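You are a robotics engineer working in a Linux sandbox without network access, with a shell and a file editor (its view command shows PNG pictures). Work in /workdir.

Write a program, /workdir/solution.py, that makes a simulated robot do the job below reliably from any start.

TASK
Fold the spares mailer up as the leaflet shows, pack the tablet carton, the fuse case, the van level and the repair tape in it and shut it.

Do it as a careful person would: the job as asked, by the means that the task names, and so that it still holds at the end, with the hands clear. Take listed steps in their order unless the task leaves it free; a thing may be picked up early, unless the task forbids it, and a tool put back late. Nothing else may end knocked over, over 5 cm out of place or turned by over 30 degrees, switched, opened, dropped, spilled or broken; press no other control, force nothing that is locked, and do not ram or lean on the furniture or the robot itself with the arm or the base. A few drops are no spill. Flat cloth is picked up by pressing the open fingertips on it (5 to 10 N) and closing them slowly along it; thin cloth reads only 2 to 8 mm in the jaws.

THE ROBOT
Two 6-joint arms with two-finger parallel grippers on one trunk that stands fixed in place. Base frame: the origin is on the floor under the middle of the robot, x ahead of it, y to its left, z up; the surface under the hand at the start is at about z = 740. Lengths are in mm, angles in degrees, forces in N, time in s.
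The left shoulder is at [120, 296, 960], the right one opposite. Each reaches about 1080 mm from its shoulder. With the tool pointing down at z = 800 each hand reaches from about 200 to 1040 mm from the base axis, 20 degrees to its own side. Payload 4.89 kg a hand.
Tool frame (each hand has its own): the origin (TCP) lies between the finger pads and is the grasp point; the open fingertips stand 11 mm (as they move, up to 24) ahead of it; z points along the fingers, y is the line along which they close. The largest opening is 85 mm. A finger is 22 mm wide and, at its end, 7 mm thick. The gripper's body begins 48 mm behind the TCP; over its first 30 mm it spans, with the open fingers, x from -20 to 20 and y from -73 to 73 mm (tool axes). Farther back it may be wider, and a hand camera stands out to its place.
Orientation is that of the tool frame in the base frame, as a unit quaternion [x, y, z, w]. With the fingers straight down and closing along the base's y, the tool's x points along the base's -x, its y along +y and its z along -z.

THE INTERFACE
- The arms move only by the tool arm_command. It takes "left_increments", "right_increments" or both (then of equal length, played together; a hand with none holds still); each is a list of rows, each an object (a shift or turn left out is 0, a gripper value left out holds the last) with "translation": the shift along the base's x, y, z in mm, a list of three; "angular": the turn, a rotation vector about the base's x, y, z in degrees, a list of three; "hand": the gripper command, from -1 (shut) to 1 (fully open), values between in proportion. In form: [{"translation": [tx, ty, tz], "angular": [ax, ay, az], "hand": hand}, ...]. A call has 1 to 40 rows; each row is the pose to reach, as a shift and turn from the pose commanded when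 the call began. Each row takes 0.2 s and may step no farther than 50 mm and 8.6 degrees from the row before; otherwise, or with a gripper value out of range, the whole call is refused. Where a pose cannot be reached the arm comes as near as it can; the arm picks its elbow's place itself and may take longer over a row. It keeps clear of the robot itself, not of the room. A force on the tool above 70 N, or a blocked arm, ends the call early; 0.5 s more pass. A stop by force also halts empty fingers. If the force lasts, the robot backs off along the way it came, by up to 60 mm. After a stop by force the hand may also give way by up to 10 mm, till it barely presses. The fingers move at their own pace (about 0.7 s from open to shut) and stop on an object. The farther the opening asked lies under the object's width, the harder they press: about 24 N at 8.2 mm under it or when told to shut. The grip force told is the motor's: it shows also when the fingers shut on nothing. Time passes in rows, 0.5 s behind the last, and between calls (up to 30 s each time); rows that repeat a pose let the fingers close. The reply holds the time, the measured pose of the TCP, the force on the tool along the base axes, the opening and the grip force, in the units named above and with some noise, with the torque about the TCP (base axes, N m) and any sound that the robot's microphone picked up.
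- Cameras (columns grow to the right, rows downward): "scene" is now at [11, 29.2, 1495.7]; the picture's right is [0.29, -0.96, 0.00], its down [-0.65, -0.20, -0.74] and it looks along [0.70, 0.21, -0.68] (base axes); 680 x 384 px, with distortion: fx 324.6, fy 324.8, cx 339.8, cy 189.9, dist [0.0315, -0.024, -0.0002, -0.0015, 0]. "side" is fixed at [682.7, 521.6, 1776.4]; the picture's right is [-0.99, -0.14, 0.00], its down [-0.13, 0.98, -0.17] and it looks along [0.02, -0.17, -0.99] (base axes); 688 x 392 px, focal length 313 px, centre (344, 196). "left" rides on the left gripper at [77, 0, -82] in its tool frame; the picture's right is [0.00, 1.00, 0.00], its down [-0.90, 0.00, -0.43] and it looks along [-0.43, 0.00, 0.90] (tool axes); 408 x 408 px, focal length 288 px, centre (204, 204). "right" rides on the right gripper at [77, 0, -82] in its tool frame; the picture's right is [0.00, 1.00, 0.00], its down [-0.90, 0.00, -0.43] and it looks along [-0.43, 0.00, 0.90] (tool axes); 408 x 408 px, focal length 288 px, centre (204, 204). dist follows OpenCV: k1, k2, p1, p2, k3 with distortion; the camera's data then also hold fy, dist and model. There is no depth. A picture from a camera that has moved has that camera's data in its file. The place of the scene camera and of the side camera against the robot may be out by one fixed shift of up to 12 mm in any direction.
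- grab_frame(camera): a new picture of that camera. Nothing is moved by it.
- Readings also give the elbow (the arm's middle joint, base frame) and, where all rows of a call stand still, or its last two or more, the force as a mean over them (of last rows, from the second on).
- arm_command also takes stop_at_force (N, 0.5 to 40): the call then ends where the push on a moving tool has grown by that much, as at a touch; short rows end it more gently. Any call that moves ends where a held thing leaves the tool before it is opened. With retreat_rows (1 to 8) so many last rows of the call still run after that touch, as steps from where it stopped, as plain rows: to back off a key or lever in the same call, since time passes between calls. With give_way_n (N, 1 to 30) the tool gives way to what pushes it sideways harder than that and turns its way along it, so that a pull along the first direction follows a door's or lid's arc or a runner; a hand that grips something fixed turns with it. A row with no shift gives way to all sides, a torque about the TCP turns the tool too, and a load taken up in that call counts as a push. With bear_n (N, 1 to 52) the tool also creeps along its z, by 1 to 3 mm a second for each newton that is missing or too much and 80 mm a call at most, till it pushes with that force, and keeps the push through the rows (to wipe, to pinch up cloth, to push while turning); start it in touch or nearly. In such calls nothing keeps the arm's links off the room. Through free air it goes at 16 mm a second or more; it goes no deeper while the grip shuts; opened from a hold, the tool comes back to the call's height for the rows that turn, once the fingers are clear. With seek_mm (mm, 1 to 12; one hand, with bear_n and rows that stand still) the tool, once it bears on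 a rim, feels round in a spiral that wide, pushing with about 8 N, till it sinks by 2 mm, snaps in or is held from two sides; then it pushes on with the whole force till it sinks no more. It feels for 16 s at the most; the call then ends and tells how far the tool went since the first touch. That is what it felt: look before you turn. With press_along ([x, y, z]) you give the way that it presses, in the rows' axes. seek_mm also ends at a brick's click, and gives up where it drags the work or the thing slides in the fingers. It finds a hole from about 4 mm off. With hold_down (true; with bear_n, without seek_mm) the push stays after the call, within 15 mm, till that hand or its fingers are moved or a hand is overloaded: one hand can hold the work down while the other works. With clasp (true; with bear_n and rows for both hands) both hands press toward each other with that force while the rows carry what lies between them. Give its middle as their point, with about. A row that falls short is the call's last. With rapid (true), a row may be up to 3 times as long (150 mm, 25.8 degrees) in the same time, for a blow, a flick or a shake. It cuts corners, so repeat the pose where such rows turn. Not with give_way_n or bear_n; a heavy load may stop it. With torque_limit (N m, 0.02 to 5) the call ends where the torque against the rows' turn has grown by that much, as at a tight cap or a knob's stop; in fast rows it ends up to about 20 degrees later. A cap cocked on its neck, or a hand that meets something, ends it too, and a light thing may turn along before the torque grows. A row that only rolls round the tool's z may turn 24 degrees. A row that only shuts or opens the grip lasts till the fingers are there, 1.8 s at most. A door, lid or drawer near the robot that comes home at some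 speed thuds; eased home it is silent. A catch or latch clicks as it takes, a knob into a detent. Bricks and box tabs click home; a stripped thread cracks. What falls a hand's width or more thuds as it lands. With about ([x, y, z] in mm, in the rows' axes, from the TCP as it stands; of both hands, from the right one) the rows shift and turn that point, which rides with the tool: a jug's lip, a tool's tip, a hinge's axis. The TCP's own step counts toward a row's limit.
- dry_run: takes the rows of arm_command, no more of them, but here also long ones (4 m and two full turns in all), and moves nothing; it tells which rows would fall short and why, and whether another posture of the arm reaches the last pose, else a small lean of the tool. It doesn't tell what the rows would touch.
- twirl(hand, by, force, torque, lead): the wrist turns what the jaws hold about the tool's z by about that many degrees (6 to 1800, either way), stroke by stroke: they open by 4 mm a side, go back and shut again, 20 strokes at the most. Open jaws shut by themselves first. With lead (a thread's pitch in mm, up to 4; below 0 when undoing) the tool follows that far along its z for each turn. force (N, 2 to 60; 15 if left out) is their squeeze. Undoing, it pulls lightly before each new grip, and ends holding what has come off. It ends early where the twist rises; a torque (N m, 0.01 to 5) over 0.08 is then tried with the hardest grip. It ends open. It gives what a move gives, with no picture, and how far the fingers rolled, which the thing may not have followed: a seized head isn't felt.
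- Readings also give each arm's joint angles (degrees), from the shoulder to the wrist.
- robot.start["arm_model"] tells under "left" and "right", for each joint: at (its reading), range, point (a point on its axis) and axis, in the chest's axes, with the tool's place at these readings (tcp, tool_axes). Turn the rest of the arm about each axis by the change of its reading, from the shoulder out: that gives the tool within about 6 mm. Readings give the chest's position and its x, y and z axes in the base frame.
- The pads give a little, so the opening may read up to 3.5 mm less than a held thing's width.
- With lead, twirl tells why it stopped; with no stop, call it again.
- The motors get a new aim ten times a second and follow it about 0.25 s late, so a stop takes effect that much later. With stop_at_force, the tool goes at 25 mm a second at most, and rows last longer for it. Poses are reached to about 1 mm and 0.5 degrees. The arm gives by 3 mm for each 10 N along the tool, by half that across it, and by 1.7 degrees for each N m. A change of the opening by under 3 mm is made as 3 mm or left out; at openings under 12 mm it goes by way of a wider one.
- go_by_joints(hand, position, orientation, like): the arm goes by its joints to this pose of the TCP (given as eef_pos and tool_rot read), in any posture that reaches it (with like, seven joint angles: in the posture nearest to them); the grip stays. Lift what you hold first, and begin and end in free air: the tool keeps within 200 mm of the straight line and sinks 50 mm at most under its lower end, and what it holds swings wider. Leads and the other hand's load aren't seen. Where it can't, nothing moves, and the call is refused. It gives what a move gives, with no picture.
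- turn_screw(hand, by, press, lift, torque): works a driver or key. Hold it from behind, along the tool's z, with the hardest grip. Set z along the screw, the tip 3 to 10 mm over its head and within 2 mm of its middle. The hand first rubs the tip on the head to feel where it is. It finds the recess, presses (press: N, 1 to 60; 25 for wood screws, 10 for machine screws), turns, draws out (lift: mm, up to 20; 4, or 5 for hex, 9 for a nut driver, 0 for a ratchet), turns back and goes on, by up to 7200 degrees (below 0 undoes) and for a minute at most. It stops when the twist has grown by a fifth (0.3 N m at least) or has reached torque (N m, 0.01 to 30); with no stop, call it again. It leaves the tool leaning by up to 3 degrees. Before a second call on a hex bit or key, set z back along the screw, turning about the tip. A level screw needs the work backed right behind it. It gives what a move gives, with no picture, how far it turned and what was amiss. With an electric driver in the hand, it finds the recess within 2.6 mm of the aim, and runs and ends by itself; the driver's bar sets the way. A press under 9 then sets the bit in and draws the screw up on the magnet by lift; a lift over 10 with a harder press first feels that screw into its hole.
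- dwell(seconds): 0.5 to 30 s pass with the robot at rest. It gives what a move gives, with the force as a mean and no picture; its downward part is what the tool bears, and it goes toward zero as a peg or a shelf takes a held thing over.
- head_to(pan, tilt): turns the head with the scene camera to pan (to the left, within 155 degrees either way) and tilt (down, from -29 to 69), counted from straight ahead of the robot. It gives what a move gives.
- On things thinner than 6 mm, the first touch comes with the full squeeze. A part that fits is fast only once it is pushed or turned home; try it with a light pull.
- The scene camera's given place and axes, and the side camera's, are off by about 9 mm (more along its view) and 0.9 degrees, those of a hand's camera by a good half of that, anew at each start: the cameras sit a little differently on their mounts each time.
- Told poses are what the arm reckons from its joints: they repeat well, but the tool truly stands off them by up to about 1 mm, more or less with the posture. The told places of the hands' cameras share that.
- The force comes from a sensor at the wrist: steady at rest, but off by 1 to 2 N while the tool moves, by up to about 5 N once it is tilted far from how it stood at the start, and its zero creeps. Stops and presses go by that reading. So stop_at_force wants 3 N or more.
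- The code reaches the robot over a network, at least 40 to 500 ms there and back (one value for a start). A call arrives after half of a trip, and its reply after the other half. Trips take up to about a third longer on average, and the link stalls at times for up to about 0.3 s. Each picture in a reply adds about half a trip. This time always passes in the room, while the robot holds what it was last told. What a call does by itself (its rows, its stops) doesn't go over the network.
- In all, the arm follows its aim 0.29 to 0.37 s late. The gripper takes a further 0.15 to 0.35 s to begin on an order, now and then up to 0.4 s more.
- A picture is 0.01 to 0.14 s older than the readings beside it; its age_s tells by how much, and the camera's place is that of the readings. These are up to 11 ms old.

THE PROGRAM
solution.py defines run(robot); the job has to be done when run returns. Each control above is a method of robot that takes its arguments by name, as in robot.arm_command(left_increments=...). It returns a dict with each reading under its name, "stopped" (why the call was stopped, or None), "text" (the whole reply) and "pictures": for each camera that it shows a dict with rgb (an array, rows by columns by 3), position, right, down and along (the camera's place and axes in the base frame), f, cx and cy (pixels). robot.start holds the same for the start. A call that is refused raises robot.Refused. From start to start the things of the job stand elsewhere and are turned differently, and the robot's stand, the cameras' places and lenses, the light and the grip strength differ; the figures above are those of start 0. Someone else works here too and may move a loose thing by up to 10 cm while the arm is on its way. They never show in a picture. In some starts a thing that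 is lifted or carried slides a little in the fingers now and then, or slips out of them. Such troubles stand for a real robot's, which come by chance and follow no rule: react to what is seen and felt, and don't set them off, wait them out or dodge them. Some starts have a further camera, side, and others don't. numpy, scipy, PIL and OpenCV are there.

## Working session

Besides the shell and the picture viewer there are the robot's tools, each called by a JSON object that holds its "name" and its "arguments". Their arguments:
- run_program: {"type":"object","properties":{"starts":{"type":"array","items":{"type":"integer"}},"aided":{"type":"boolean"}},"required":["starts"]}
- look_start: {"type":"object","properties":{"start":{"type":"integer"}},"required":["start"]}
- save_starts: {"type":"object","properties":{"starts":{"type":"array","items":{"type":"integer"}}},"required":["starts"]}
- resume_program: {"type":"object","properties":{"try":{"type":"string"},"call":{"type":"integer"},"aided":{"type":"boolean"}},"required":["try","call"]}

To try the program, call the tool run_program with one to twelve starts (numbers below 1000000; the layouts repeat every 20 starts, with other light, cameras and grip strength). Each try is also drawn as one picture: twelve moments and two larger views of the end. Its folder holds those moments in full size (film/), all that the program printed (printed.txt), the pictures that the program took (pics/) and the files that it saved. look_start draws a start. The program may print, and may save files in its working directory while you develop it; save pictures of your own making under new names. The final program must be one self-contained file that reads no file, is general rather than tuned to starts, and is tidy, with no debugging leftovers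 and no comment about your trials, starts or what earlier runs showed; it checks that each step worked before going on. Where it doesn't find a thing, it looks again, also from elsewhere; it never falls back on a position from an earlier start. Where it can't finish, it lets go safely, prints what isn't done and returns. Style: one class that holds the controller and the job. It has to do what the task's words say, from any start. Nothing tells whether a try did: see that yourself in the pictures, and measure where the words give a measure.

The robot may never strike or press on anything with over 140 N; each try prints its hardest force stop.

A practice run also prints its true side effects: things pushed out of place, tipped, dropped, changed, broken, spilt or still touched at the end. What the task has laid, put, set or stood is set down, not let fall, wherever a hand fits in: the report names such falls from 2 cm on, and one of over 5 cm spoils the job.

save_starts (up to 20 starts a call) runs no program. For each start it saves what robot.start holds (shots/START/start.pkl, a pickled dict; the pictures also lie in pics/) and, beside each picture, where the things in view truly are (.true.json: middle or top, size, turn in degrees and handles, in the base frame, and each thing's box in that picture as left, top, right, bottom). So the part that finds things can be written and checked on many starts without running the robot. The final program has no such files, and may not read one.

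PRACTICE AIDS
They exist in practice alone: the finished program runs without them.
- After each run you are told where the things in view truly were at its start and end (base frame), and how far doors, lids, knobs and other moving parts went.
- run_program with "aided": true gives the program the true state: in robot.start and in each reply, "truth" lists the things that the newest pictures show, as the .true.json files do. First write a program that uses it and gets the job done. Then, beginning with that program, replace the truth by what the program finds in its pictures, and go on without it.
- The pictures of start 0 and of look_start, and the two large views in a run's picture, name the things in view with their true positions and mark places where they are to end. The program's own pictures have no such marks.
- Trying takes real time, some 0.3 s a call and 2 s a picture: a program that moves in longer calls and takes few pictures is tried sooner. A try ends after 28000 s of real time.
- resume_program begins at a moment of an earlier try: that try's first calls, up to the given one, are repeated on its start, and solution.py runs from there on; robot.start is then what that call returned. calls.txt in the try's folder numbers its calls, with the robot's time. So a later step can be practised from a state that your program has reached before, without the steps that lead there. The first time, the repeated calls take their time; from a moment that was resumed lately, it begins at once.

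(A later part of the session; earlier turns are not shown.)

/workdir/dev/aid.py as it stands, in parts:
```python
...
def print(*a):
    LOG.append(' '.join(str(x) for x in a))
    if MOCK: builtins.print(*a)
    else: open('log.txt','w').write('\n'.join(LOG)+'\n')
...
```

```bash
cd /workdir; ls runs/018_start4/film runs/018_start4/pics | grep -v json | tr '\n' ' '; sed -n '/^13[6-9]\|^14[0-9]/p' runs/018_start0/log.txt | cut -c1-170;  grep -B1 -A1 "STOP 1[34]" runs/018_start0/log.txt | cut -c1-150
```

```text
runs/018_start4/film: 00_0s.png 01_78s.png 02_135s.png 03_239s.png 04_313s.png 05_381s.png 06_470s.png 07_518s.png 08_569s.png 09_595s.png 10_608s.png 11_637s.png  runs/018_start4/pics: 000_left.png 000_right.png 000_scene.png 000_side.png 003_scene.png 005_right.png 018_right.png 034_left.png 041_left.png 052_scene.png 056_right.png 060_scene.png 062_right.png 063_scene.png 067_left.png 070_left.png 082_left.png 096_right.png 102_scene.png 104_left.png 105_scene.png 107_left.png 108_scene.png 111_left.png 112_scene.png 114_left.png 115_scene.png 117_left.png 118_scene.png 121_right.png 125_scene.png 127_right.png 128_scene.png 130_right.png 133_right.png 134_left.png 137_scene.png 139_scene.png 141_scene.png 143_scene.png 145_scene.png 146_left.png 149_left.png 153_scene.png 155_left.png 156_scene.png 158_left.png 161_left.png 162_right.png 164_scene.png 166_scene.png 168_scene.png 170_scene.png 172_scene.png 173_right.png 178_right.png 179_left.png 182_left.png 192_left.png 196_left.png 206_left.png 209_right.png 219_right.png 222_right.png 232_right.png 234_left.png 237_scene.png 238_right.png 241_scene.png 243_scene.png 246_scene.png 248_scene.png 257_scene.png 259_scene.png 262_scene.png 264_scene.png 268_right.png 274_scene.png 276_scene.png 279_scene.png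 281_scene.png 285_left.png 287_scene.png 288_left.png 290_scene.png 291_left.png 293_scene.png 294_left.png 296_scene.png 297_left.png 299_scene.png 300_left.png 302_scene.png 303_left.png 306_scene.png 307_left.png 309_scene.png 310_left.png 312_scene.png 313_left.png 314_right.png 136 t284 under: off [-0. -1.  3.] 0 tilt 1 riw=100 row=90 rwt=81 liw=6 rbe=90 rfe=90 lwt=7 low=12 back=90 | L [ 2. -1.  0.] 0.0 R [-1. -2. 10.] 9.6
138 t290 side 23: off [-0. -1.  1.] 0 tilt 0 riw=100 row=90 liw=48 rwt=81 lwt=98 low=89 rbe=90 rfe=90 lbe=91 lfe=90 | L [ 1. -1.  3.] 34.8 R [-3. -0. 10.] 9.6
140 t294 side 33: off [-2.  0.  1.] 0 tilt 0 riw=100 row=90 lwt=76 liw=94 rwt=81 low=89 rbe=90 rfe=90 lbe=90 lfe=89 | L [-0. -3. 11.] 15.9 R [-1.  6. 10.] 9.6
142 t296 side 37: off [-2.  0.  1.] 0 tilt 0 riw=100 row=90 liw=96 lwt=75 rwt=81 low=89 rbe=90 rfe=90 lbe=90 lfe=89 | L [-5. -0. 26.] 15.7 R [0. 6. 9.] 9.6
144 t297 side 39: off [-2.  0.  1.] 0 tilt 0 liw=97 riw=100 row=90 low=89 rwt=81 lwt=75 lbe=90 rbe=90 rfe=90 lfe=89 | L [-3. -3. 27.] 15.7 R [0. 6. 6.] 9.6
146 t298 side 41: off [-2.  0.  1.] 0 tilt 0 liw=104 riw=100 row=90 low=90 rwt=81 lwt=71 lbe=90 rbe=90 rfe=90 lfe=90 | L [ 2. -3.  6.] 13.6 R [-1.  6.  9.] 9.6
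147 t298 squeezed: off [-1.  0.  1.] 0 tilt 0 liw=109 riw=100 row=90 low=90 rwt=81 lwt=71 lbe=90 rbe=90 rfe=90 lfe=90 | L [ 2. -3.  6.] 13.6 R [-1.  6.  9.] 9.6
```

View /workdir/runs/018_start4/film.png

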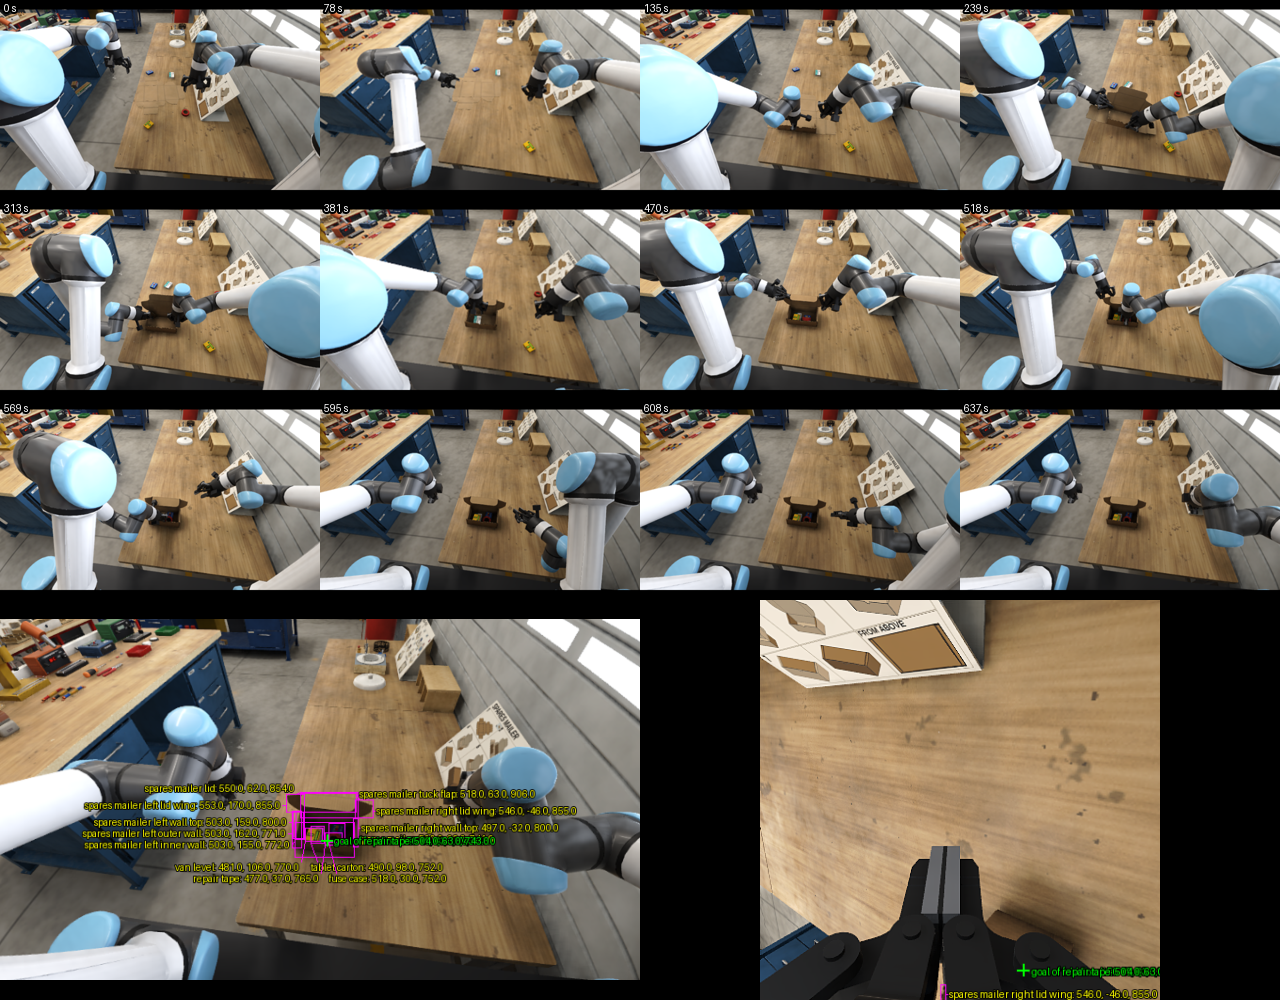

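```bash
cd /workdir; ls runs/018_start0/film; python3 - <<'E'
from PIL import Image
import glob
a=Image.open('runs/018_start4/film/05_381s.png'); print(a.size)
fs=['runs/018_start4/film/05_381s.png','runs/018_start4/pics/192_left.png','runs/018_start0/pics/192_left.png','runs/018_start4/pics/246_scene.png']
ims=[Image.open(f).convert('RGB') for f in fs]
w,h=ims[0].size; ims[0]=ims[0].crop((w*.3,h*.25,w*.7,h*.8)); ims[3]=ims[3].crop((220,100,440,300))
ims=[i.resize((int(i.width*420/i.height),420),Image.LANCZOS) for i in ims]
M=Image.new('RGB',(sum(i.width for i in ims),420)); x=0
for i in ims: M.paste(i,(x,0)); x+=i.width
M.save('/tmp/m.png')
E
grep -n "^18[6-9]\|^19[0-2]" runs/018_start0/calls.txt | cut -c1-250
```

```text
00_0s.png
01_74s.png
02_129s.png
03_213s.png
04_290s.png
05_374s.png
06_415s.png
07_456s.png
08_504s.png
09_533s.png
10_544s.png
11_571s.png
(640, 400)
186:186 369.4 s arm_command
187:187 371.2 s arm_command
188:188 372.6 s arm_command
189:189 374.1 s arm_command
190:190 375.9 s arm_command
191:191 376.0 s grab_frame
192:192 377.3 s arm_commandTraceback (most recent call last):
  File "<stdin>", line 5, in <module>
    fp = builtins.open(filename, "rb")
FileNotFoundError: [Errno 2] No such file or directory: 'runs/018_start0/pics/192_left.png'
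```

View /tmp/m.png

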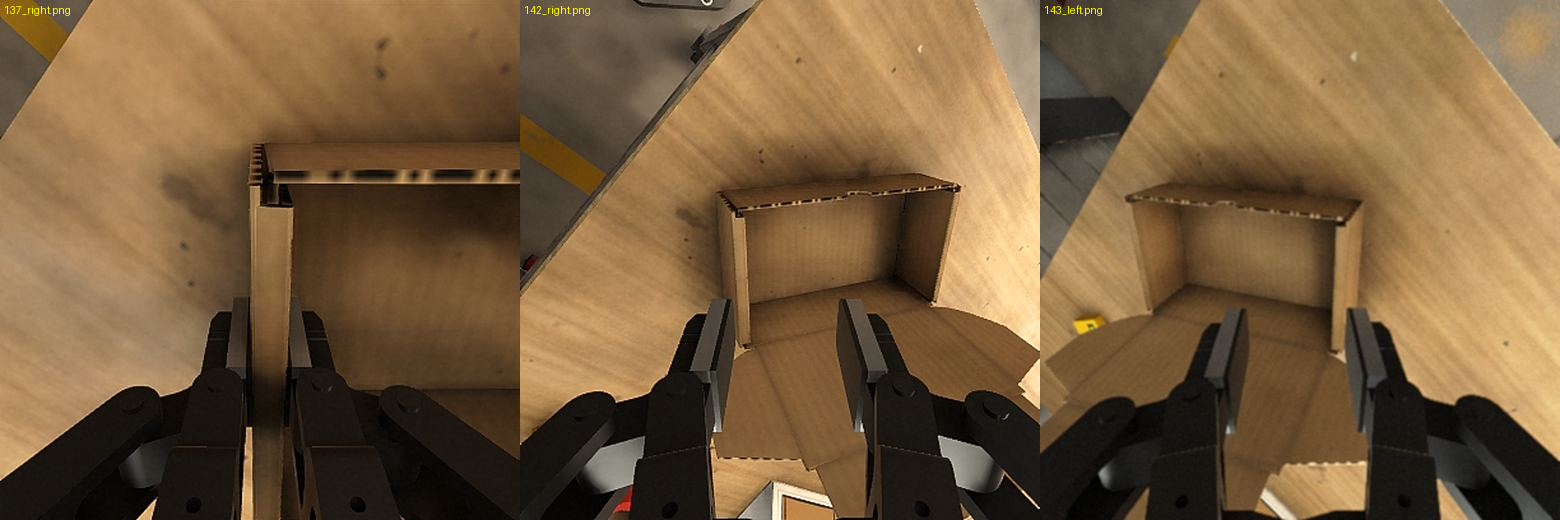

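```bash
cd /workdir; sed -n '1,12p' runs/018_start0/calls.txt | tr '\n' ';'; echo; awk '$2>300 && $2<333' runs/018_start0/calls.txt | tr '\n' ';'; ls runs/018_start0/pics | grep png | sed -n '52,62p' | tr '\n' ' '; python3 - <<'E'
from PIL import Image
import glob
f0=[f for f in sorted(glob.glob('runs/018_start0/pics/*left.png')) if 185<int(f.split('/')[-1][:3])<197][0]
fs=['runs/018_start4/film/05_381s.png','runs/018_start4/pics/192_left.png',f0,'runs/018_start4/pics/246_scene.png']
ims=[Image.open(f).convert('RGB') for f in fs]
w,h=ims[0].size; ims[0]=ims[0].crop((w*.3,h*.25,w*.7,h*.8)); ims[3]=ims[3].crop((220,100,440,300))
ims=[i.resize((int(i.width*420/i.height),420),Image.LANCZOS) for i in ims]
M=Image.new('RGB',(sum(i.width for i in ims),420)); x=0
for i in ims: M.paste(i,(x,0)); x+=i.width
M.save('/tmp/m.png')
E
```

```text
1 2.6 s arm_command;2 3.8 s head_to;3 4.0 s grab_frame;4 8.2 s arm_command;5 8.4 s grab_frame;6 11.9 s arm_command;7 13.6 s arm_command;8 15.0 s arm_command;9 18.4 s arm_command;10 20.2 s arm_command;11 21.7 s arm_command;12 23.1 s arm_command;
148 300.9 s arm_command;149 303.1 s arm_command;150 305.1 s arm_command;151 307.3 s arm_command;152 307.5 s grab_frame;153 307.7 s grab_frame;154 309.8 s arm_command;155 313.2 s arm_command;156 313.4 s grab_frame;157 316.1 s arm_command;158 317.8 s arm_command;159 319.2 s arm_command;160 323.2 s arm_command;161 325.0 s arm_command;162 326.5 s arm_command;163 327.9 s arm_command;164 329.7 s arm_command;165 330.0 s grab_frame;166 331.3 s arm_command;166_scene.png 168_scene.png 170_scene.png 171_right.png 176_right.png 177_left.png 180_left.png 190_left.png 194_left.png 206_left.png 209_right.png 
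```

View /tmp/m.png

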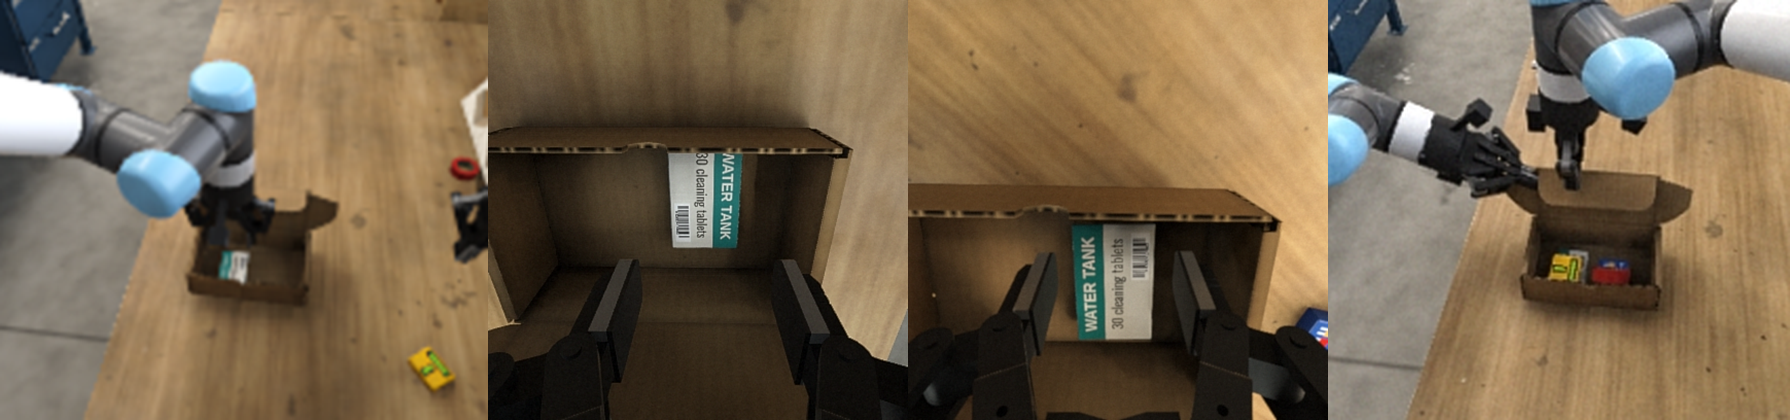

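```bash
cd /workdir/dev; wc -l *.py; cat mk.sh; cat head.py motion.py see0.py
```

```text
   62 aid.py
   61 base.py
   20 common.py
   20 e1.py
   40 e2.py
   22 e3.py
   33 e4.py
   31 e5.py
  254 fold.py
  101 geo.py
  145 head.py
   23 k1.py
   18 k2.py
   23 k3.py
  107 mock.py
   15 mont.py
  100 motion.py
   18 ortho.py
  119 pack.py
   11 r1.py
   11 r2.py
   64 see0.py
   96 shut.py
   42 t1.py
   19 top.py
 1455 total
#!/bin/bash
cd /workdir/dev; cat head.py motion.py see0.py fold.py pack.py shut.py aid.py "$1" > ../solution.py
"""Folds a card mailer, packs four spares in it and shuts it, with two arms.

Lengths are in mm and angles in degrees.  The mailer's own frame lies on the table under the
middle of its base: x to the right, y toward the lid, z up.  `side` is +1 for its right and -1
for its left; at the place of work each hand serves its own side.
"""
import re
from collections import namedtuple
from itertools import product

import cv2
import numpy as np
from scipy import ndimage
from scipy.spatial import cKDTree
from scipy.spatial.transform import Rotation

TABLE = 740.0
CARD = 3.0
UP = np.array([0.0, 0.0, 1.0])
HAND = {1: "right", -1: "left"}
ARM_AXIS = {"left": np.array([60.0, 420.0]), "right": np.array([60.0, -420.0])}
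OPEN, SHUT = 85.0, 0.0
FAST, BRISK, SLOW = 46.0, 24.0, 10.0
FRONT_GRIP = np.array([-35.0, -56.5, 2.5])
LID_PLANE = 62.0

# Things to pack: length, width and height.
ITEMS = {
    "tablet carton": (78.0, 46.0, 19.0),
    "fuse case": (62.0, 44.0, 18.0),
    "van level": (56.0, 44.0, 16.0),
    "repair tape": (54.0, 54.0, 19.0),
}

# Where each is set down in the mailer: two layers of two.
STOWAGE = {
    "tablet carton": (-32.0, 7.0, CARD),
    "fuse case": (32.0, 7.0, CARD),
    "van level": (-32.0, 7.0, CARD + 19),
    "repair tape": (32.0, 7.0, CARD + 18),
}

# A pose of the TCP, with the opening of the jaws and the length of a row on the way there.
Pose = namedtuple("Pose", "p R gap pace", defaults=(None, FAST))
# A hold on a thing: the width between the pads, whether it suits packing, and the hand's turn against the thing.
Grasp = namedtuple("Grasp", "pose span upright twist")


def vec(*values):
    return np.array(values, float)


def unit(v):
    return np.asarray(v, float) / np.linalg.norm(v)


def sind(angle):
    return np.sin(np.radians(angle))


def cosd(angle):
    return np.cos(np.radians(angle))


def wrap(angle, period=360.0):
    return (angle + period / 2) % period - period / 2


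def bearing(v):
    return np.degrees(np.arctan2(v[1], v[0]))


def heading(angle):
    return vec(cosd(angle), sind(angle), 0)


def turn(axis, angle):
    return Rotation.from_rotvec(unit(axis) * np.radians(angle)).as_matrix()


def axes(z, x):
    """The tool orientation with this z axis and an x axis as near as can be to `x`."""
    z = unit(z)
    x = unit(np.asarray(x, float) - z * np.dot(x, z))
    return np.column_stack([x, np.cross(z, x), z])


def finger_length(gap):
    """How far the fingertips stand ahead of the TCP at this opening."""
    return 24.3 - 13.3 * (gap / OPEN) ** 2.1


def shifted(pose, by, **changes):
    return pose._replace(p=pose.p + by, **changes)


def swung(pose, pivot, axis, angle, **changes):
    rotation = turn(axis, angle)
    return pose._replace(p=pivot + rotation @ (pose.p - pivot), R=rotation @ pose.R, **changes)


def die_cut():
    """The blank's panels: parent, a point on the hinge, the outward direction and the outline."""
    def both(half):
        return half + [(-x, y) for x, y in reversed(half)]

    panels = {
        "base": (None, (0, 0), (0, 0), both([(98.2, -56.5), (98.2, 56.5)])),
        "front": ("base", (0, -56.5), (0, -1), both([(95, -56.5), (95, -114.5)])),
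        "back": ("base", (0, 56.5), (0, 1), both([(95, 56.5), (95, 114.8)])),
        "lid": ("back", (0, 114.8), (0, 1), both([(87, 114.8), (87, 224.2)])),
        "tuck": ("lid", (0, 224.2), (0, 1), both([(84, 224.2), (84, 255), (78, 270), (64, 276)])),
    }
    ear = [(95, 59.5), (145, 59.5), (145, 100), (122, 113), (95, 113)]
    wing = [(87, 118), (103, 123), (118, 138), (135, 166), (135, 206), (87, 218)]
    for side, hand in HAND.items():
        for name, parent, outline in (
            ("front ear", "front", [(x, -y) for x, y in ear]),
            ("back ear", "back", ear),
            ("outer wall", "base", [(98.2, -58), (156.3, -58), (156.3, 58), (98.2, 58)]),
            ("wall top", hand + " outer wall", [(156.3, -55), (163.1, -55), (163.1, 55), (156.3, 55)]),
            ("inner wall", hand + " wall top", [(163.1, -54), (220, -52), (220, 52), (163.1, 54)]),
            ("wing", "lid", wing),
        ):
            panels[f"{hand} {name}"] = (parent, (side * outline[0][0], 0), (side, 0),
                                        [(side * x, y) for x, y in outline])
    return panels


PANELS = die_cut()
BLANK = np.array([(*(a + (b - a) * t), 0) for *_, outline in PANELS.values()
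                  for a, b in zip(np.array(outline), np.roll(outline, -1, 0)) for t in (0, 0.33, 0.67)])


class MailerJob:
    def __init__(self, robot):
        self.robot = robot
        self.readings = robot.start
        self.aim = {}
        for hand in HAND.values():
            self.aim[hand] = Pose(*self.measured(hand), min(OPEN, self.opening(hand)))
        self.origin, self.yaw = None, None
        self.angles = dict.fromkeys(PANELS, 0.0)
        self.items = {}

    # ------------------------------------------------------------------ moving the arms

    def measured(self, hand):
        return (np.array(self.readings[hand + "_eef_pos"], float),
                Rotation.from_quat(self.readings[hand + "_tool_rot"]).as_matrix())

    def opening(self, hand):
        return self.readings[hand + "_grip_width"]

    def force(self, hand):
        return np.array(self.readings[hand + "_wrist_force"], float)

    def rows(self, hand, path):
        """Cuts a path into rows that the arm accepts."""
        last, rows = self.aim[hand], []
        for pose in path:
            spin = Rotation.from_matrix(pose.R @ last.R.T).as_rotvec()
            roll = abs(spin @ last.R[:, 2]) > 0.9999 * np.linalg.norm(spin)
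            still = np.linalg.norm(pose.p - last.p) < 0.01
            most = 22.0 if roll and still and pose.pace == FAST else min(8.3, pose.pace / 2.5)
            count = max(np.linalg.norm(pose.p - last.p) / pose.pace, np.degrees(np.linalg.norm(spin)) / most)
            count = max(1, int(np.ceil(count - 1e-6)))
            gap = last.gap if pose.gap is None else pose.gap
            for t in np.arange(1, count + 1) / count:
                rows.append(Pose(last.p + (pose.p - last.p) * t,
                                 Rotation.from_rotvec(spin * t).as_matrix() @ last.R, gap))
            last = rows[-1]
        return rows

    def increments(self, hand, rows):
        start = self.aim[hand]
        return [{"translation": (row.p - start.p).round(3).tolist(),
                 "angular": Rotation.from_matrix(row.R @ start.R.T).as_rotvec(degrees=True).round(4).tolist(),
                 "hand": float(np.clip(2 * row.gap / OPEN - 1, -1, 1))} for row in rows]

    def move(self, paths, **options):
        """Plays one path for each hand named, together.  Returns why they were stopped, if so."""
        todo = {hand: self.rows(hand, path) for hand, path in paths.items()}
        while any(todo.values()):
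            count = min(40, max(map(len, todo.values())))
            batch = {hand: (rows + rows[-1:] * 40)[:count] for hand, rows in todo.items() if rows}
            self.readings = self.robot.arm_command(
                **{hand + "_increments": self.increments(hand, rows) for hand, rows in batch.items()}, **options)
            stop = self.readings["stopped"]
            for hand, rows in batch.items():
                self.aim[hand] = rows[-1]
                todo[hand] = todo[hand][count:]
            if stop:
                row = re.search(r"row (\d+)", stop)
                row = min(int(row.group(1)), count) if row else count
                for hand, rows in batch.items():
                    self.aim[hand] = Pose(*self.measured(hand), rows[row - 1].gap)
                if "left the tool" not in stop:
                    return stop
                todo = {hand: self.rows(hand, rows[row - 1:] + todo[hand]) for hand, rows in batch.items()}
            elif "bear_n" in options:
                for hand in batch:
                    self.aim[hand] = Pose(*self.measured(hand), self.aim[hand].gap)
        return None

    def go(self, hand, *path, **options):
        return self.move({hand: path}, **options)

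    def jaws(self, hand, gap):
        self.go(hand, self.aim[hand]._replace(gap=gap))

    def raised(self, hand, height, **changes):
        """The hand's present aim, moved straight up until it is this high over the table."""
        pose = self.aim[hand]
        return shifted(pose, UP * max(0.0, TABLE + height - pose.p[2]), **{"pace": FAST, **changes})

    def touch_down(self, hand, depth, force=4.0):
        """Lowers the hand by at most `depth` until it meets something.  Tells whether it did."""
        return bool(self.go(hand, shifted(self.aim[hand], -UP * depth, pace=3.0), stop_at_force=force))

    # ------------------------------------------------------------------ poses on the mailer

    def world(self, *point):
        return self.origin + turn(UP, self.yaw) @ vec(*point)

    def along(self, *direction):
        return turn(UP, self.yaw) @ vec(*direction)

    def tip(self, point, z, x, gap=SHUT, pace=FAST):
        """The pose that has the shut fingertips at a point of the mailer's frame."""
        rotation = turn(UP, self.yaw) @ axes(z, x)
        return Pose(self.world(*point) - rotation[:, 2] * finger_length(SHUT), rotation, gap, pace)

    def open_tips(self, point, z, x, gap, pace=FAST):
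        """The pose that has this point midway between the fingertips, as they stand at this opening."""
        return self.tip(vec(*point) + unit(z) * (finger_length(SHUT) - finger_length(gap)), z, x, gap, pace)

    def leaning(self, side, point, lean, gap=SHUT, pace=FAST, x=(0, -1, 0)):
        """As `tip`, with the hand leaning out toward its own side."""
        return self.tip(point, (-side * sind(lean), 0, -cosd(lean)), x, gap, pace)

    def lookout(self, side, gap=SHUT):
        """Where a hand waits, clear of the mailer and with its camera on it."""
        return self.leaning(side, (side * 110, -60, 195), 20, gap)

    # ------------------------------------------------------------------ seeing

    def picture(self, camera):
        return self.robot.grab_frame(camera=camera)["pictures"][camera]

    @staticmethod
    def project(shot, points):
        """Where points show in a picture: columns, rows and depths."""
        view = (points - np.array(shot["position"])) @ np.array([shot["right"], shot["down"], shot["along"]]).T
        depth = view[..., 2]
        x, y = (np.clip(view[..., i] / np.maximum(depth, 1), -1.5, 1.5) for i in (0, 1))
        k1, k2, p1, p2, k3 = shot.get("dist", (0,) * 5)
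        r2 = x * x + y * y
        gain = 1 + r2 * (k1 + r2 * (k2 + r2 * k3))
        x, y = (x * gain + 2 * p1 * x * y + p2 * (r2 + 2 * x * x), y * gain + p1 * (r2 + 2 * y * y) + 2 * p2 * x * y)
        return shot["f"] * x + shot["cx"] - 0.5, shot.get("fy", shot["f"]) * y + shot["cy"] - 0.5, depth

    def plan_view(self, shot, xs, ys, height=0.0):
        """A picture laid out on a level grid: its points, their colours and which are in view."""
        x, y = np.meshgrid(xs, ys, indexing="ij")
        points = np.dstack([x, y, np.full(x.shape, TABLE + height)])
        u, v, depth = self.project(shot, points)
        rows, columns = shot["rgb"].shape[:2]
        colours = cv2.remap(shot["rgb"], u.astype("f4"), v.astype("f4"), cv2.INTER_LINEAR).astype("f4")
        return points, colours, (u > 1) & (v > 1) & (u < columns - 2) & (v < rows - 2) & (depth > 1)

    def find_table(self, shot):
        """Finds the table's near corner, the way its front edge runs and what stands on it."""
        points, colours, seen = self.plan_view(shot, np.arange(100, 1400, 4.0), np.arange(-800, 900, 4.0))
        colours = cv2.GaussianBlur(colours, (0, 0), 1) + 4
        centre = vec(680, 0, TABLE)
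        middle = seen & (np.linalg.norm(points - centre, axis=2) < 200)
        warmth = np.log(colours[..., 0] / colours[..., 2])
        wood = seen & (warmth > 0.62 * np.median(warmth[middle])) & (colours[..., 0] > 0.3 * np.median(colours[middle, 0]))
        labels, _ = ndimage.label(ndimage.binary_opening(wood, iterations=2))
        top = ndimage.binary_fill_holes(labels == np.bincount(labels[middle & (labels > 0)]).argmax())
        hull = cv2.fillPoly(np.zeros(top.shape, "u1"), [cv2.convexHull(np.argwhere(top)[:, ::-1].astype("i4"))], 1)
        rim = (top & ~ndimage.binary_erosion(top) & ndimage.binary_erosion(seen, iterations=3)
               & ~ndimage.binary_erosion(hull, iterations=25))

        def sides(angle):
            found = []
            for outward in (heading(angle + 90), heading(angle + 180), heading(angle - 90)):
                offsets = (points[rim] - centre) @ outward
                votes = ndimage.gaussian_filter1d(np.histogram(offsets, 500, (0, 1000))[0].astype(float), 2)
                found.append((votes.max() ** 2, 2 * votes.argmax() + 1))
            return np.array(found).T

        angle = max(np.arange(-30, 90, 0.5), key=lambda a: sides(a)[0].sum())
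        front, end, back = sides(angle)[1]
        self.edge, self.inward, self.depth = heading(angle), heading(angle - 90), front + back
        self.corner = centre - self.inward * front - self.edge * end
        on_table = self.inside_table(points.reshape(-1, 3)).reshape(top.shape) > 25
        standing = ndimage.binary_opening(on_table & seen & ~top, iterations=2)
        self.fixtures = cKDTree(np.vstack([points[standing & ~ndimage.binary_erosion(standing)][:, :2], (3000, 0)]))

    def survey(self):
        down = axes(-UP, (-1, 0, 0))
        self.move({"left": [Pose(vec(430, 620, 1030), down, OPEN)], "right": [Pose(vec(420, -330, 1060), down, OPEN)]})
        self.readings = self.robot.head_to(pan=8, tilt=47)
        shot = self.picture("scene")
        self.find_table(shot)
        self.workplace = self.choose_workplace()
```

```bash
cd /workdir/dev; cat fold.py
```

```text
    # ------------------------------------------------------------------ bringing the blank into reach

    def inside_table(self, points):
        """How far points lie inside the table's outline."""
        local = (np.atleast_2d(points)[:, :2] - self.corner[:2]) @ np.array([self.edge[:2], self.inward[:2]]).T
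        return np.minimum(local.min(1), self.depth - local[:, 1])

    def clearance(self, points, but=None):
        """The least distance from points to the leaflet and to the things that lie about."""
        points = np.atleast_2d(points)[:, :2]
        gaps = [self.fixtures.query(points)[0].min()]
        for name, (centre, yaw) in self.items.items():
            if name != but:
                beyond = abs((points - centre[:2]) @ turn(UP, yaw)[:2, :2]) - vec(*ITEMS[name][:2]) / 2
                gaps.append((np.hypot(*np.maximum(beyond, 0).T) + np.minimum(beyond.max(1), 0)).min())
        return min(gaps)

    def choose_workplace(self):
        """A place that both hands reach, with table under the mailer and room from the leaflet."""
        facing = turn(UP, -90)
        borne = np.array([(x, y, 0) for x, y in ((98, -57), (-98, -57), (140, -15), (-140, -15))]) @ facing.T
        swept = np.vstack([BLANK, [(x, y, 0) for x in (250, 320) for y in (-40, 40)]]) @ facing.T

        def cost(place):
            return (np.linalg.norm((place - vec(520, 0, TABLE)) * (1.5, 1, 1))
                    + 5 * max(0, 40 - self.inside_table(place + borne).min())
                    + 3 * max(0, 620 - self.depth + (place - self.corner) @ self.inward)
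                    + 5 * max(0, 50 - self.fixtures.query((place + swept)[:, :2])[0].min()))

        return min((vec(x, y, TABLE) for x in range(440, 601, 10) for y in range(-100, 121, 10)), key=cost)

    def route(self, grip, origin, yaw):
        """Places for the blank, held at `grip`, on the clearest of a few ways to a new place."""
        start, end = self.world(*grip), origin + turn(UP, yaw) @ grip
        swing = wrap(yaw - self.yaw)
        t = np.linspace(0, 1, 13)[1:]
        ways = [[(start + (end - start) * a - self.inward * bow * np.sin(np.pi * a), self.yaw + swing * b)
                 for a, b in zip(t ** (1 / lag), t ** lag)] for bow in (0, 25) for lag in (1, 1.4, 0.7, 2, 0.5)]

        def room(way):
            return min(40, min(self.clearance(p + (BLANK - grip) @ turn(UP, a).T) for p, a in way))

        return max(ways, key=room)

    def carry(self, hand, grip, origin, yaw, lift):
        """Draws the blank over the table by the part that the hand holds."""
        held, start = self.aim[hand], self.world(*grip)
        path = [shifted(held, UP * lift, pace=SLOW)]
        for point, angle in self.route(grip, origin, yaw):
            path.append(shifted(swung(held, start, UP, angle - self.yaw), point - start + UP * lift, pace=35.0))
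        self.origin, self.yaw = origin, yaw
        self.go(hand, *path, path[-1])

    def slide_out(self, hinge):
        """Slides the blank until this point of a crease lies just beyond the table's edge."""
        share = 0.54
        for _ in range(8):
            excess = (self.world(*hinge) - self.corner) @ self.inward + 12
            if -18 < excess < 12:
                return
            spot, stroke = self.world(0, 30, CARD), np.clip(excess / share, -150, 150)
            outward = unit(vec(*(spot[:2] - ARM_AXIS["left"]), 0))
            rotation = axes(outward * sind(30) - UP * cosd(30), -outward)
            touch = Pose(spot + UP * 5.5 - rotation[:, 2] * finger_length(SHUT), rotation, SHUT)
            self.go("left", shifted(touch, UP * 90), shifted(touch, UP * 25), shifted(touch, UP * 4, pace=SLOW))
            self.touch_down("left", 14)
            end = shifted(self.aim["left"], -self.inward * stroke, pace=6.0)
            self.go("left", self.aim["left"], end, end, bear_n=6, press_along=[0, 0, -1])
            before = self.origin
            self.origin = self.origin - self.inward * stroke * share
            self.go("left", shifted(self.aim["left"], UP * 15, pace=SLOW), self.overlook(self.world(0, 20, 0)))
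            self.locate("left")
            share = np.clip((before - self.origin) @ self.inward / stroke, 0.45, 1.0)
        raise RuntimeError("the blank would not slide to the table's edge")

    def overlook(self, point, height=250.0, azimuth=180.0, gap=OPEN):
        """A pose with the tool straight down and the hand's camera on a point of the table."""
        out = heading(azimuth)
        return Pose(point + UP * height + out * (0.477 * (height + 82) - 77), axes(-UP, out), gap)

    def flap_pose(self, hinge, out, angle, gap, back=0.0, pace=FAST):
        """The pose of a hand that pinches a flap from its free edge, the flap raised by `angle`."""
        radial = vec(*out) * cosd(angle) + UP * sind(angle)
        return self.tip(vec(*hinge) + radial * (24 + back), -radial, np.cross(UP, out), gap, pace)

    def pinch_overhang(self, hinge, out):
        """Takes hold of a flap that stands out over the table's edge."""
        clear = self.flap_pose(hinge, out, 30, OPEN, back=70)
        self.go("left", shifted(clear, UP * 130), clear, clear, self.flap_pose(hinge, out, 30, OPEN, pace=15.0))
        self.jaws("left", SHUT)

    def front_wall_arc(self, first, last, step=8.0, pace=FAST):
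        """The way of the left hand as it turns the front wall, which it pinches, about its crease."""
        return [self.flap_pose(FRONT_GRIP, (0, -1, 0), angle, SHUT, pace=pace)
                for angle in np.linspace(first, last, int(np.ceil(abs(last - first) / step)) + 1)[1:]]

    def fetch_blank(self):
        self.slide_out(FRONT_GRIP)
        self.pinch_overhang(FRONT_GRIP, (0, -1, 0))
        self.go("left", *self.front_wall_arc(30, 90, step=4.0))
        self.angles["front"] = 90.0
        self.note("front folded")
        self.carry("left", FRONT_GRIP, self.workplace, -90.0, 12)

    # ------------------------------------------------------------------ folding

    def wait(self, seconds):
        self.readings = self.robot.dwell(seconds=seconds)

    def crease_front_wall(self):
        """Holds the front wall far past square for a while, so that it will stay standing."""
        self.go("left", self.flap_pose(FRONT_GRIP, (0, -1, 0), 90, SHUT, pace=SLOW), *self.front_wall_arc(90, 141, 6.0))
        self.wait(16)
        self.note("front creased", "scene")
        self.go("left", *self.front_wall_arc(141, 90, 3.0))

    def fold_ear(self, side, end):
        """Sweeps a front (`end` -1) or back (+1) ear well past square, so that it stays in."""
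        def at(angle):
            reach = np.interp(angle, (40, 100, 150), (35, 31, 35))
            x = 95 + reach * cosd(angle) + 6.5 * sind(angle)
            y = 56.5 - reach * sind(angle) + 12.5 * cosd(angle)
            skew = np.interp(angle, (50, 140), (0, 32)) * (end > 0)
            return self.tip((side * x, end * y, 15), (-side * cosd(skew), sind(skew), -1), (0, -1, 0), pace=BRISK)

        hand = HAND[side]
        start = self.leaning(side, (side * 130, end * 84, 15), 45, pace=BRISK)
        outside = shifted(start, self.along(side * 38, 0, 14), pace=FAST)
        sweep = [at(angle) for angle in np.linspace(0, 162, 19)]
        self.go(hand, self.leaning(side, (side * 175, 0, 110), 40), self.leaning(side, (side * 170, end * 50, 60), 45),
                outside, start, *sweep)
        self.wait(4)
        self.note("ear held", "scene")
        self.go(hand, *sweep[-3:6:-2], self.leaning(side, (side * 165, end * 20, 60), 45), self.lookout(side))
        self.angles[f"{hand} {'back' if end > 0 else 'front'} ear"] = 84.0
        self.note("ear", hand, "scene")

    def pinch_front_wall(self, side, gap, lean):
        grip = self.leaning(side, (side * 20, -57.5, 22 if lean > 10 else 31), lean, gap, SLOW, x=(side, 0, 0))
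        self.go(HAND[side], *[shifted(grip, -grip.R[:, 2] * back, pace=FAST) for back in (110, 50)], grip)
        self.jaws(HAND[side], SHUT)
        self.angles["front"] = 90.0

    def back_wall_pose(self, angle, gap, back=0.0, pace=BRISK):
        """The left hand pinching the end of the back wall, across its ear."""
        radial = vec(0, cosd(angle), sind(angle))
        z = vec(sind(70), 0, 0) - radial * cosd(70)
        return self.tip(vec(-76, 56.5, 1.5) + 26 * radial - z * back, z, radial, gap, pace)

    def tipped(self, pose, side, angle, foot=220.0):
        """Where a pose gets to when the mailer is tipped so that this side rises."""
        return swung(pose, self.world(-side * foot, 0, 0), self.along(0, -side, 0), angle)

    def raise_back_wall(self):
        """The right hand tips the blank by its front wall; the left takes the back wall up."""
        def lifted(pose, tip, sag):
            return self.tipped(swung(pose, self.world(0, -56.5, 1.5), self.along(-1, 0, 0), sag), -1, tip)

        level = self.aim["right"]._replace(pace=SLOW)
        beside = lifted(self.back_wall_pose(0, 44.0, back=95, pace=FAST), 15, 4)
        self.move({"right": [self.tipped(level, -1, 15)],
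                   "left": [self.leaning(-1, (-200, 20, 200), 45, x=(0, 1, 1)), shifted(beside, UP * 40), beside]})
        self.note("tipped", "left", "scene")
        self.go("left", lifted(self.back_wall_pose(0, 44.0), 15, 4))
        self.jaws("left", SHUT)
        self.note("back pinched", "left", "scene")
        self.go("left", *[lifted(self.back_wall_pose(angle, SHUT), 15, 4 - angle / 22.5) for angle in np.linspace(4, 90, 22)])
        self.note("back up", "left", "scene")
        tips = np.linspace(13.5, 0, 10)
        self.move({"right": [self.tipped(level._replace(pace=FAST), -1, tip) for tip in tips],
                   "left": [lifted(self.back_wall_pose(90, SHUT), tip, 0) for tip in tips]})
        self.angles["back"] = 90.0
        self.note("back set", "left", "scene")

    def side_wall_path(self, side):
        """Raises a side flap from below, rolls its inner wall over and squeezes the two together."""
        path = []
        for angle in np.linspace(22, 90, 10):
            clear = np.interp(angle, (20, 45, 90), (21, 15, 9.5))
            x, z = vec(98.2, 1.5) + 102 * vec(cosd(angle), sind(angle)) + clear * vec(sind(angle), -cosd(angle))
            path.append(self.leaning(side, (side * x, 0, z), np.interp(angle, (50, 90), (45, 30)), pace=BRISK))
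        for bend in np.linspace(12, 150, 13):
            lean = np.interp(bend, (0, 50, 110, 150), (30, 18, 13, 3))
            finger = (vec(97.2, 59.6) + 6.8 * vec(-sind(bend / 2), cosd(bend / 2))
                      + np.interp(bend, (110, 150), (37, 46)) * vec(-sind(bend), cosd(bend))
                      + np.interp(bend, (0, 40), (10, 4)) * vec(cosd(bend), sind(bend)))
            behind = np.interp(bend, (0, 30, 90, 130, 150), (100, 114, 112, 104, 102))
            gap = np.clip((behind - finger[0]) / cosd(lean) - 3, 0, OPEN)
            x, z = (finger + (gap / 2 + 3) * vec(cosd(lean), -sind(lean))
                    - (finger_length(SHUT) - finger_length(gap)) * vec(sind(lean), cosd(lean)))
            path += [self.leaning(side, (side * x, 0, z), lean, gap, SLOW)]
        for gap, rise in ((26, 1), (19, 2.5), (13, 3), (0, 1), (0, -2), (0, -5), (0, -8), (0, -11), (0, -3)):
            path += [self.leaning(side, (side * (100.5 - max(gap, 10) / 2), 0, z + rise), 0, gap, SLOW)] * 2
        return path

    def roll_side_wall(self, side):
        """The other hand, which grips a wall, tips the mailer so this one gets under the flap."""
        hand, other = HAND[side], HAND[-side]
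        level = self.aim[other]._replace(pace=SLOW)
        tipped = self.tipped(level, side, 6.5) if side > 0 else self.tipped(level, side, 8.3, foot=99.0)
        beside = self.leaning(side, (side * 245, 0, 11), 45, pace=SLOW)
        self.move({other: [tipped], hand: [shifted(beside, UP * 110, pace=FAST), shifted(beside, UP * 25, pace=FAST),
                                           beside, beside]})
        self.note("tipped", hand)
        self.go(hand, self.leaning(side, (side * 205, 0, 11), 45, pace=SLOW),
                self.leaning(side, (side * 202, 0, 18), 45, pace=SLOW))
        self.go(other, shifted(level, -UP * 1.5))
        self.note("under", hand, other)
        path = self.side_wall_path(side)
        for a, b in ((0, 23), (23, 33), (33, 37), (37, 39), (39, 41)):
            self.go(hand, *path[a:b])
            self.note(f"side {b}", "scene")
        self.angles.update({f"{hand} {part}": 90.0 for part in
                            ("outer wall", "wall top", "inner wall", "front ear", "back ear")})
        self.note("squeezed", other)

    def let_go(self, side, gap, back=70.0):
        hand = HAND[side]
        self.jaws(hand, gap)
        clear = shifted(self.aim[hand], -self.aim[hand].R[:, 2] * back, pace=BRISK)
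        self.go(hand, clear, shifted(clear, self.along(0, -60, 60) * (back > 70), pace=FAST), self.lookout(side, gap))

    def bring_nearer(self):
        self.go("right", self.rest_pose(1))
        for name in sorted(("tablet carton", "fuse case"), key=lambda n: np.linalg.norm(self.items[n][0][:2] - ARM_AXIS["left"])):
            self.set_aside(name, "left")
        self.travel("left", self.lookout(-1))
        self.go("right", self.lookout(1))

    def fold(self):
        self.crease_front_wall()
        self.go("right", self.lookout(1))
        self.locate("right")
        self.fold_ear(1, -1)
        self.let_go(-1, 36.0)
        self.locate("left")
        self.bring_nearer()
        self.locate("right")
        self.pinch_front_wall(1, 44.0, 25)
        self.fold_ear(-1, -1)
        self.raise_back_wall()
        self.let_go(1, 36.0)
        self.locate("right")
        self.fold_ear(1, 1)
        self.roll_side_wall(1)
        self.let_go(-1, 30.0, back=90.0)
        self.locate("left")
        self.fold_ear(-1, 1)
        self.roll_side_wall(-1)
        self.let_go(1, 36.0)
        self.let_go(-1, 36.0)
        self.locate("right")
        self.locate("left")
```

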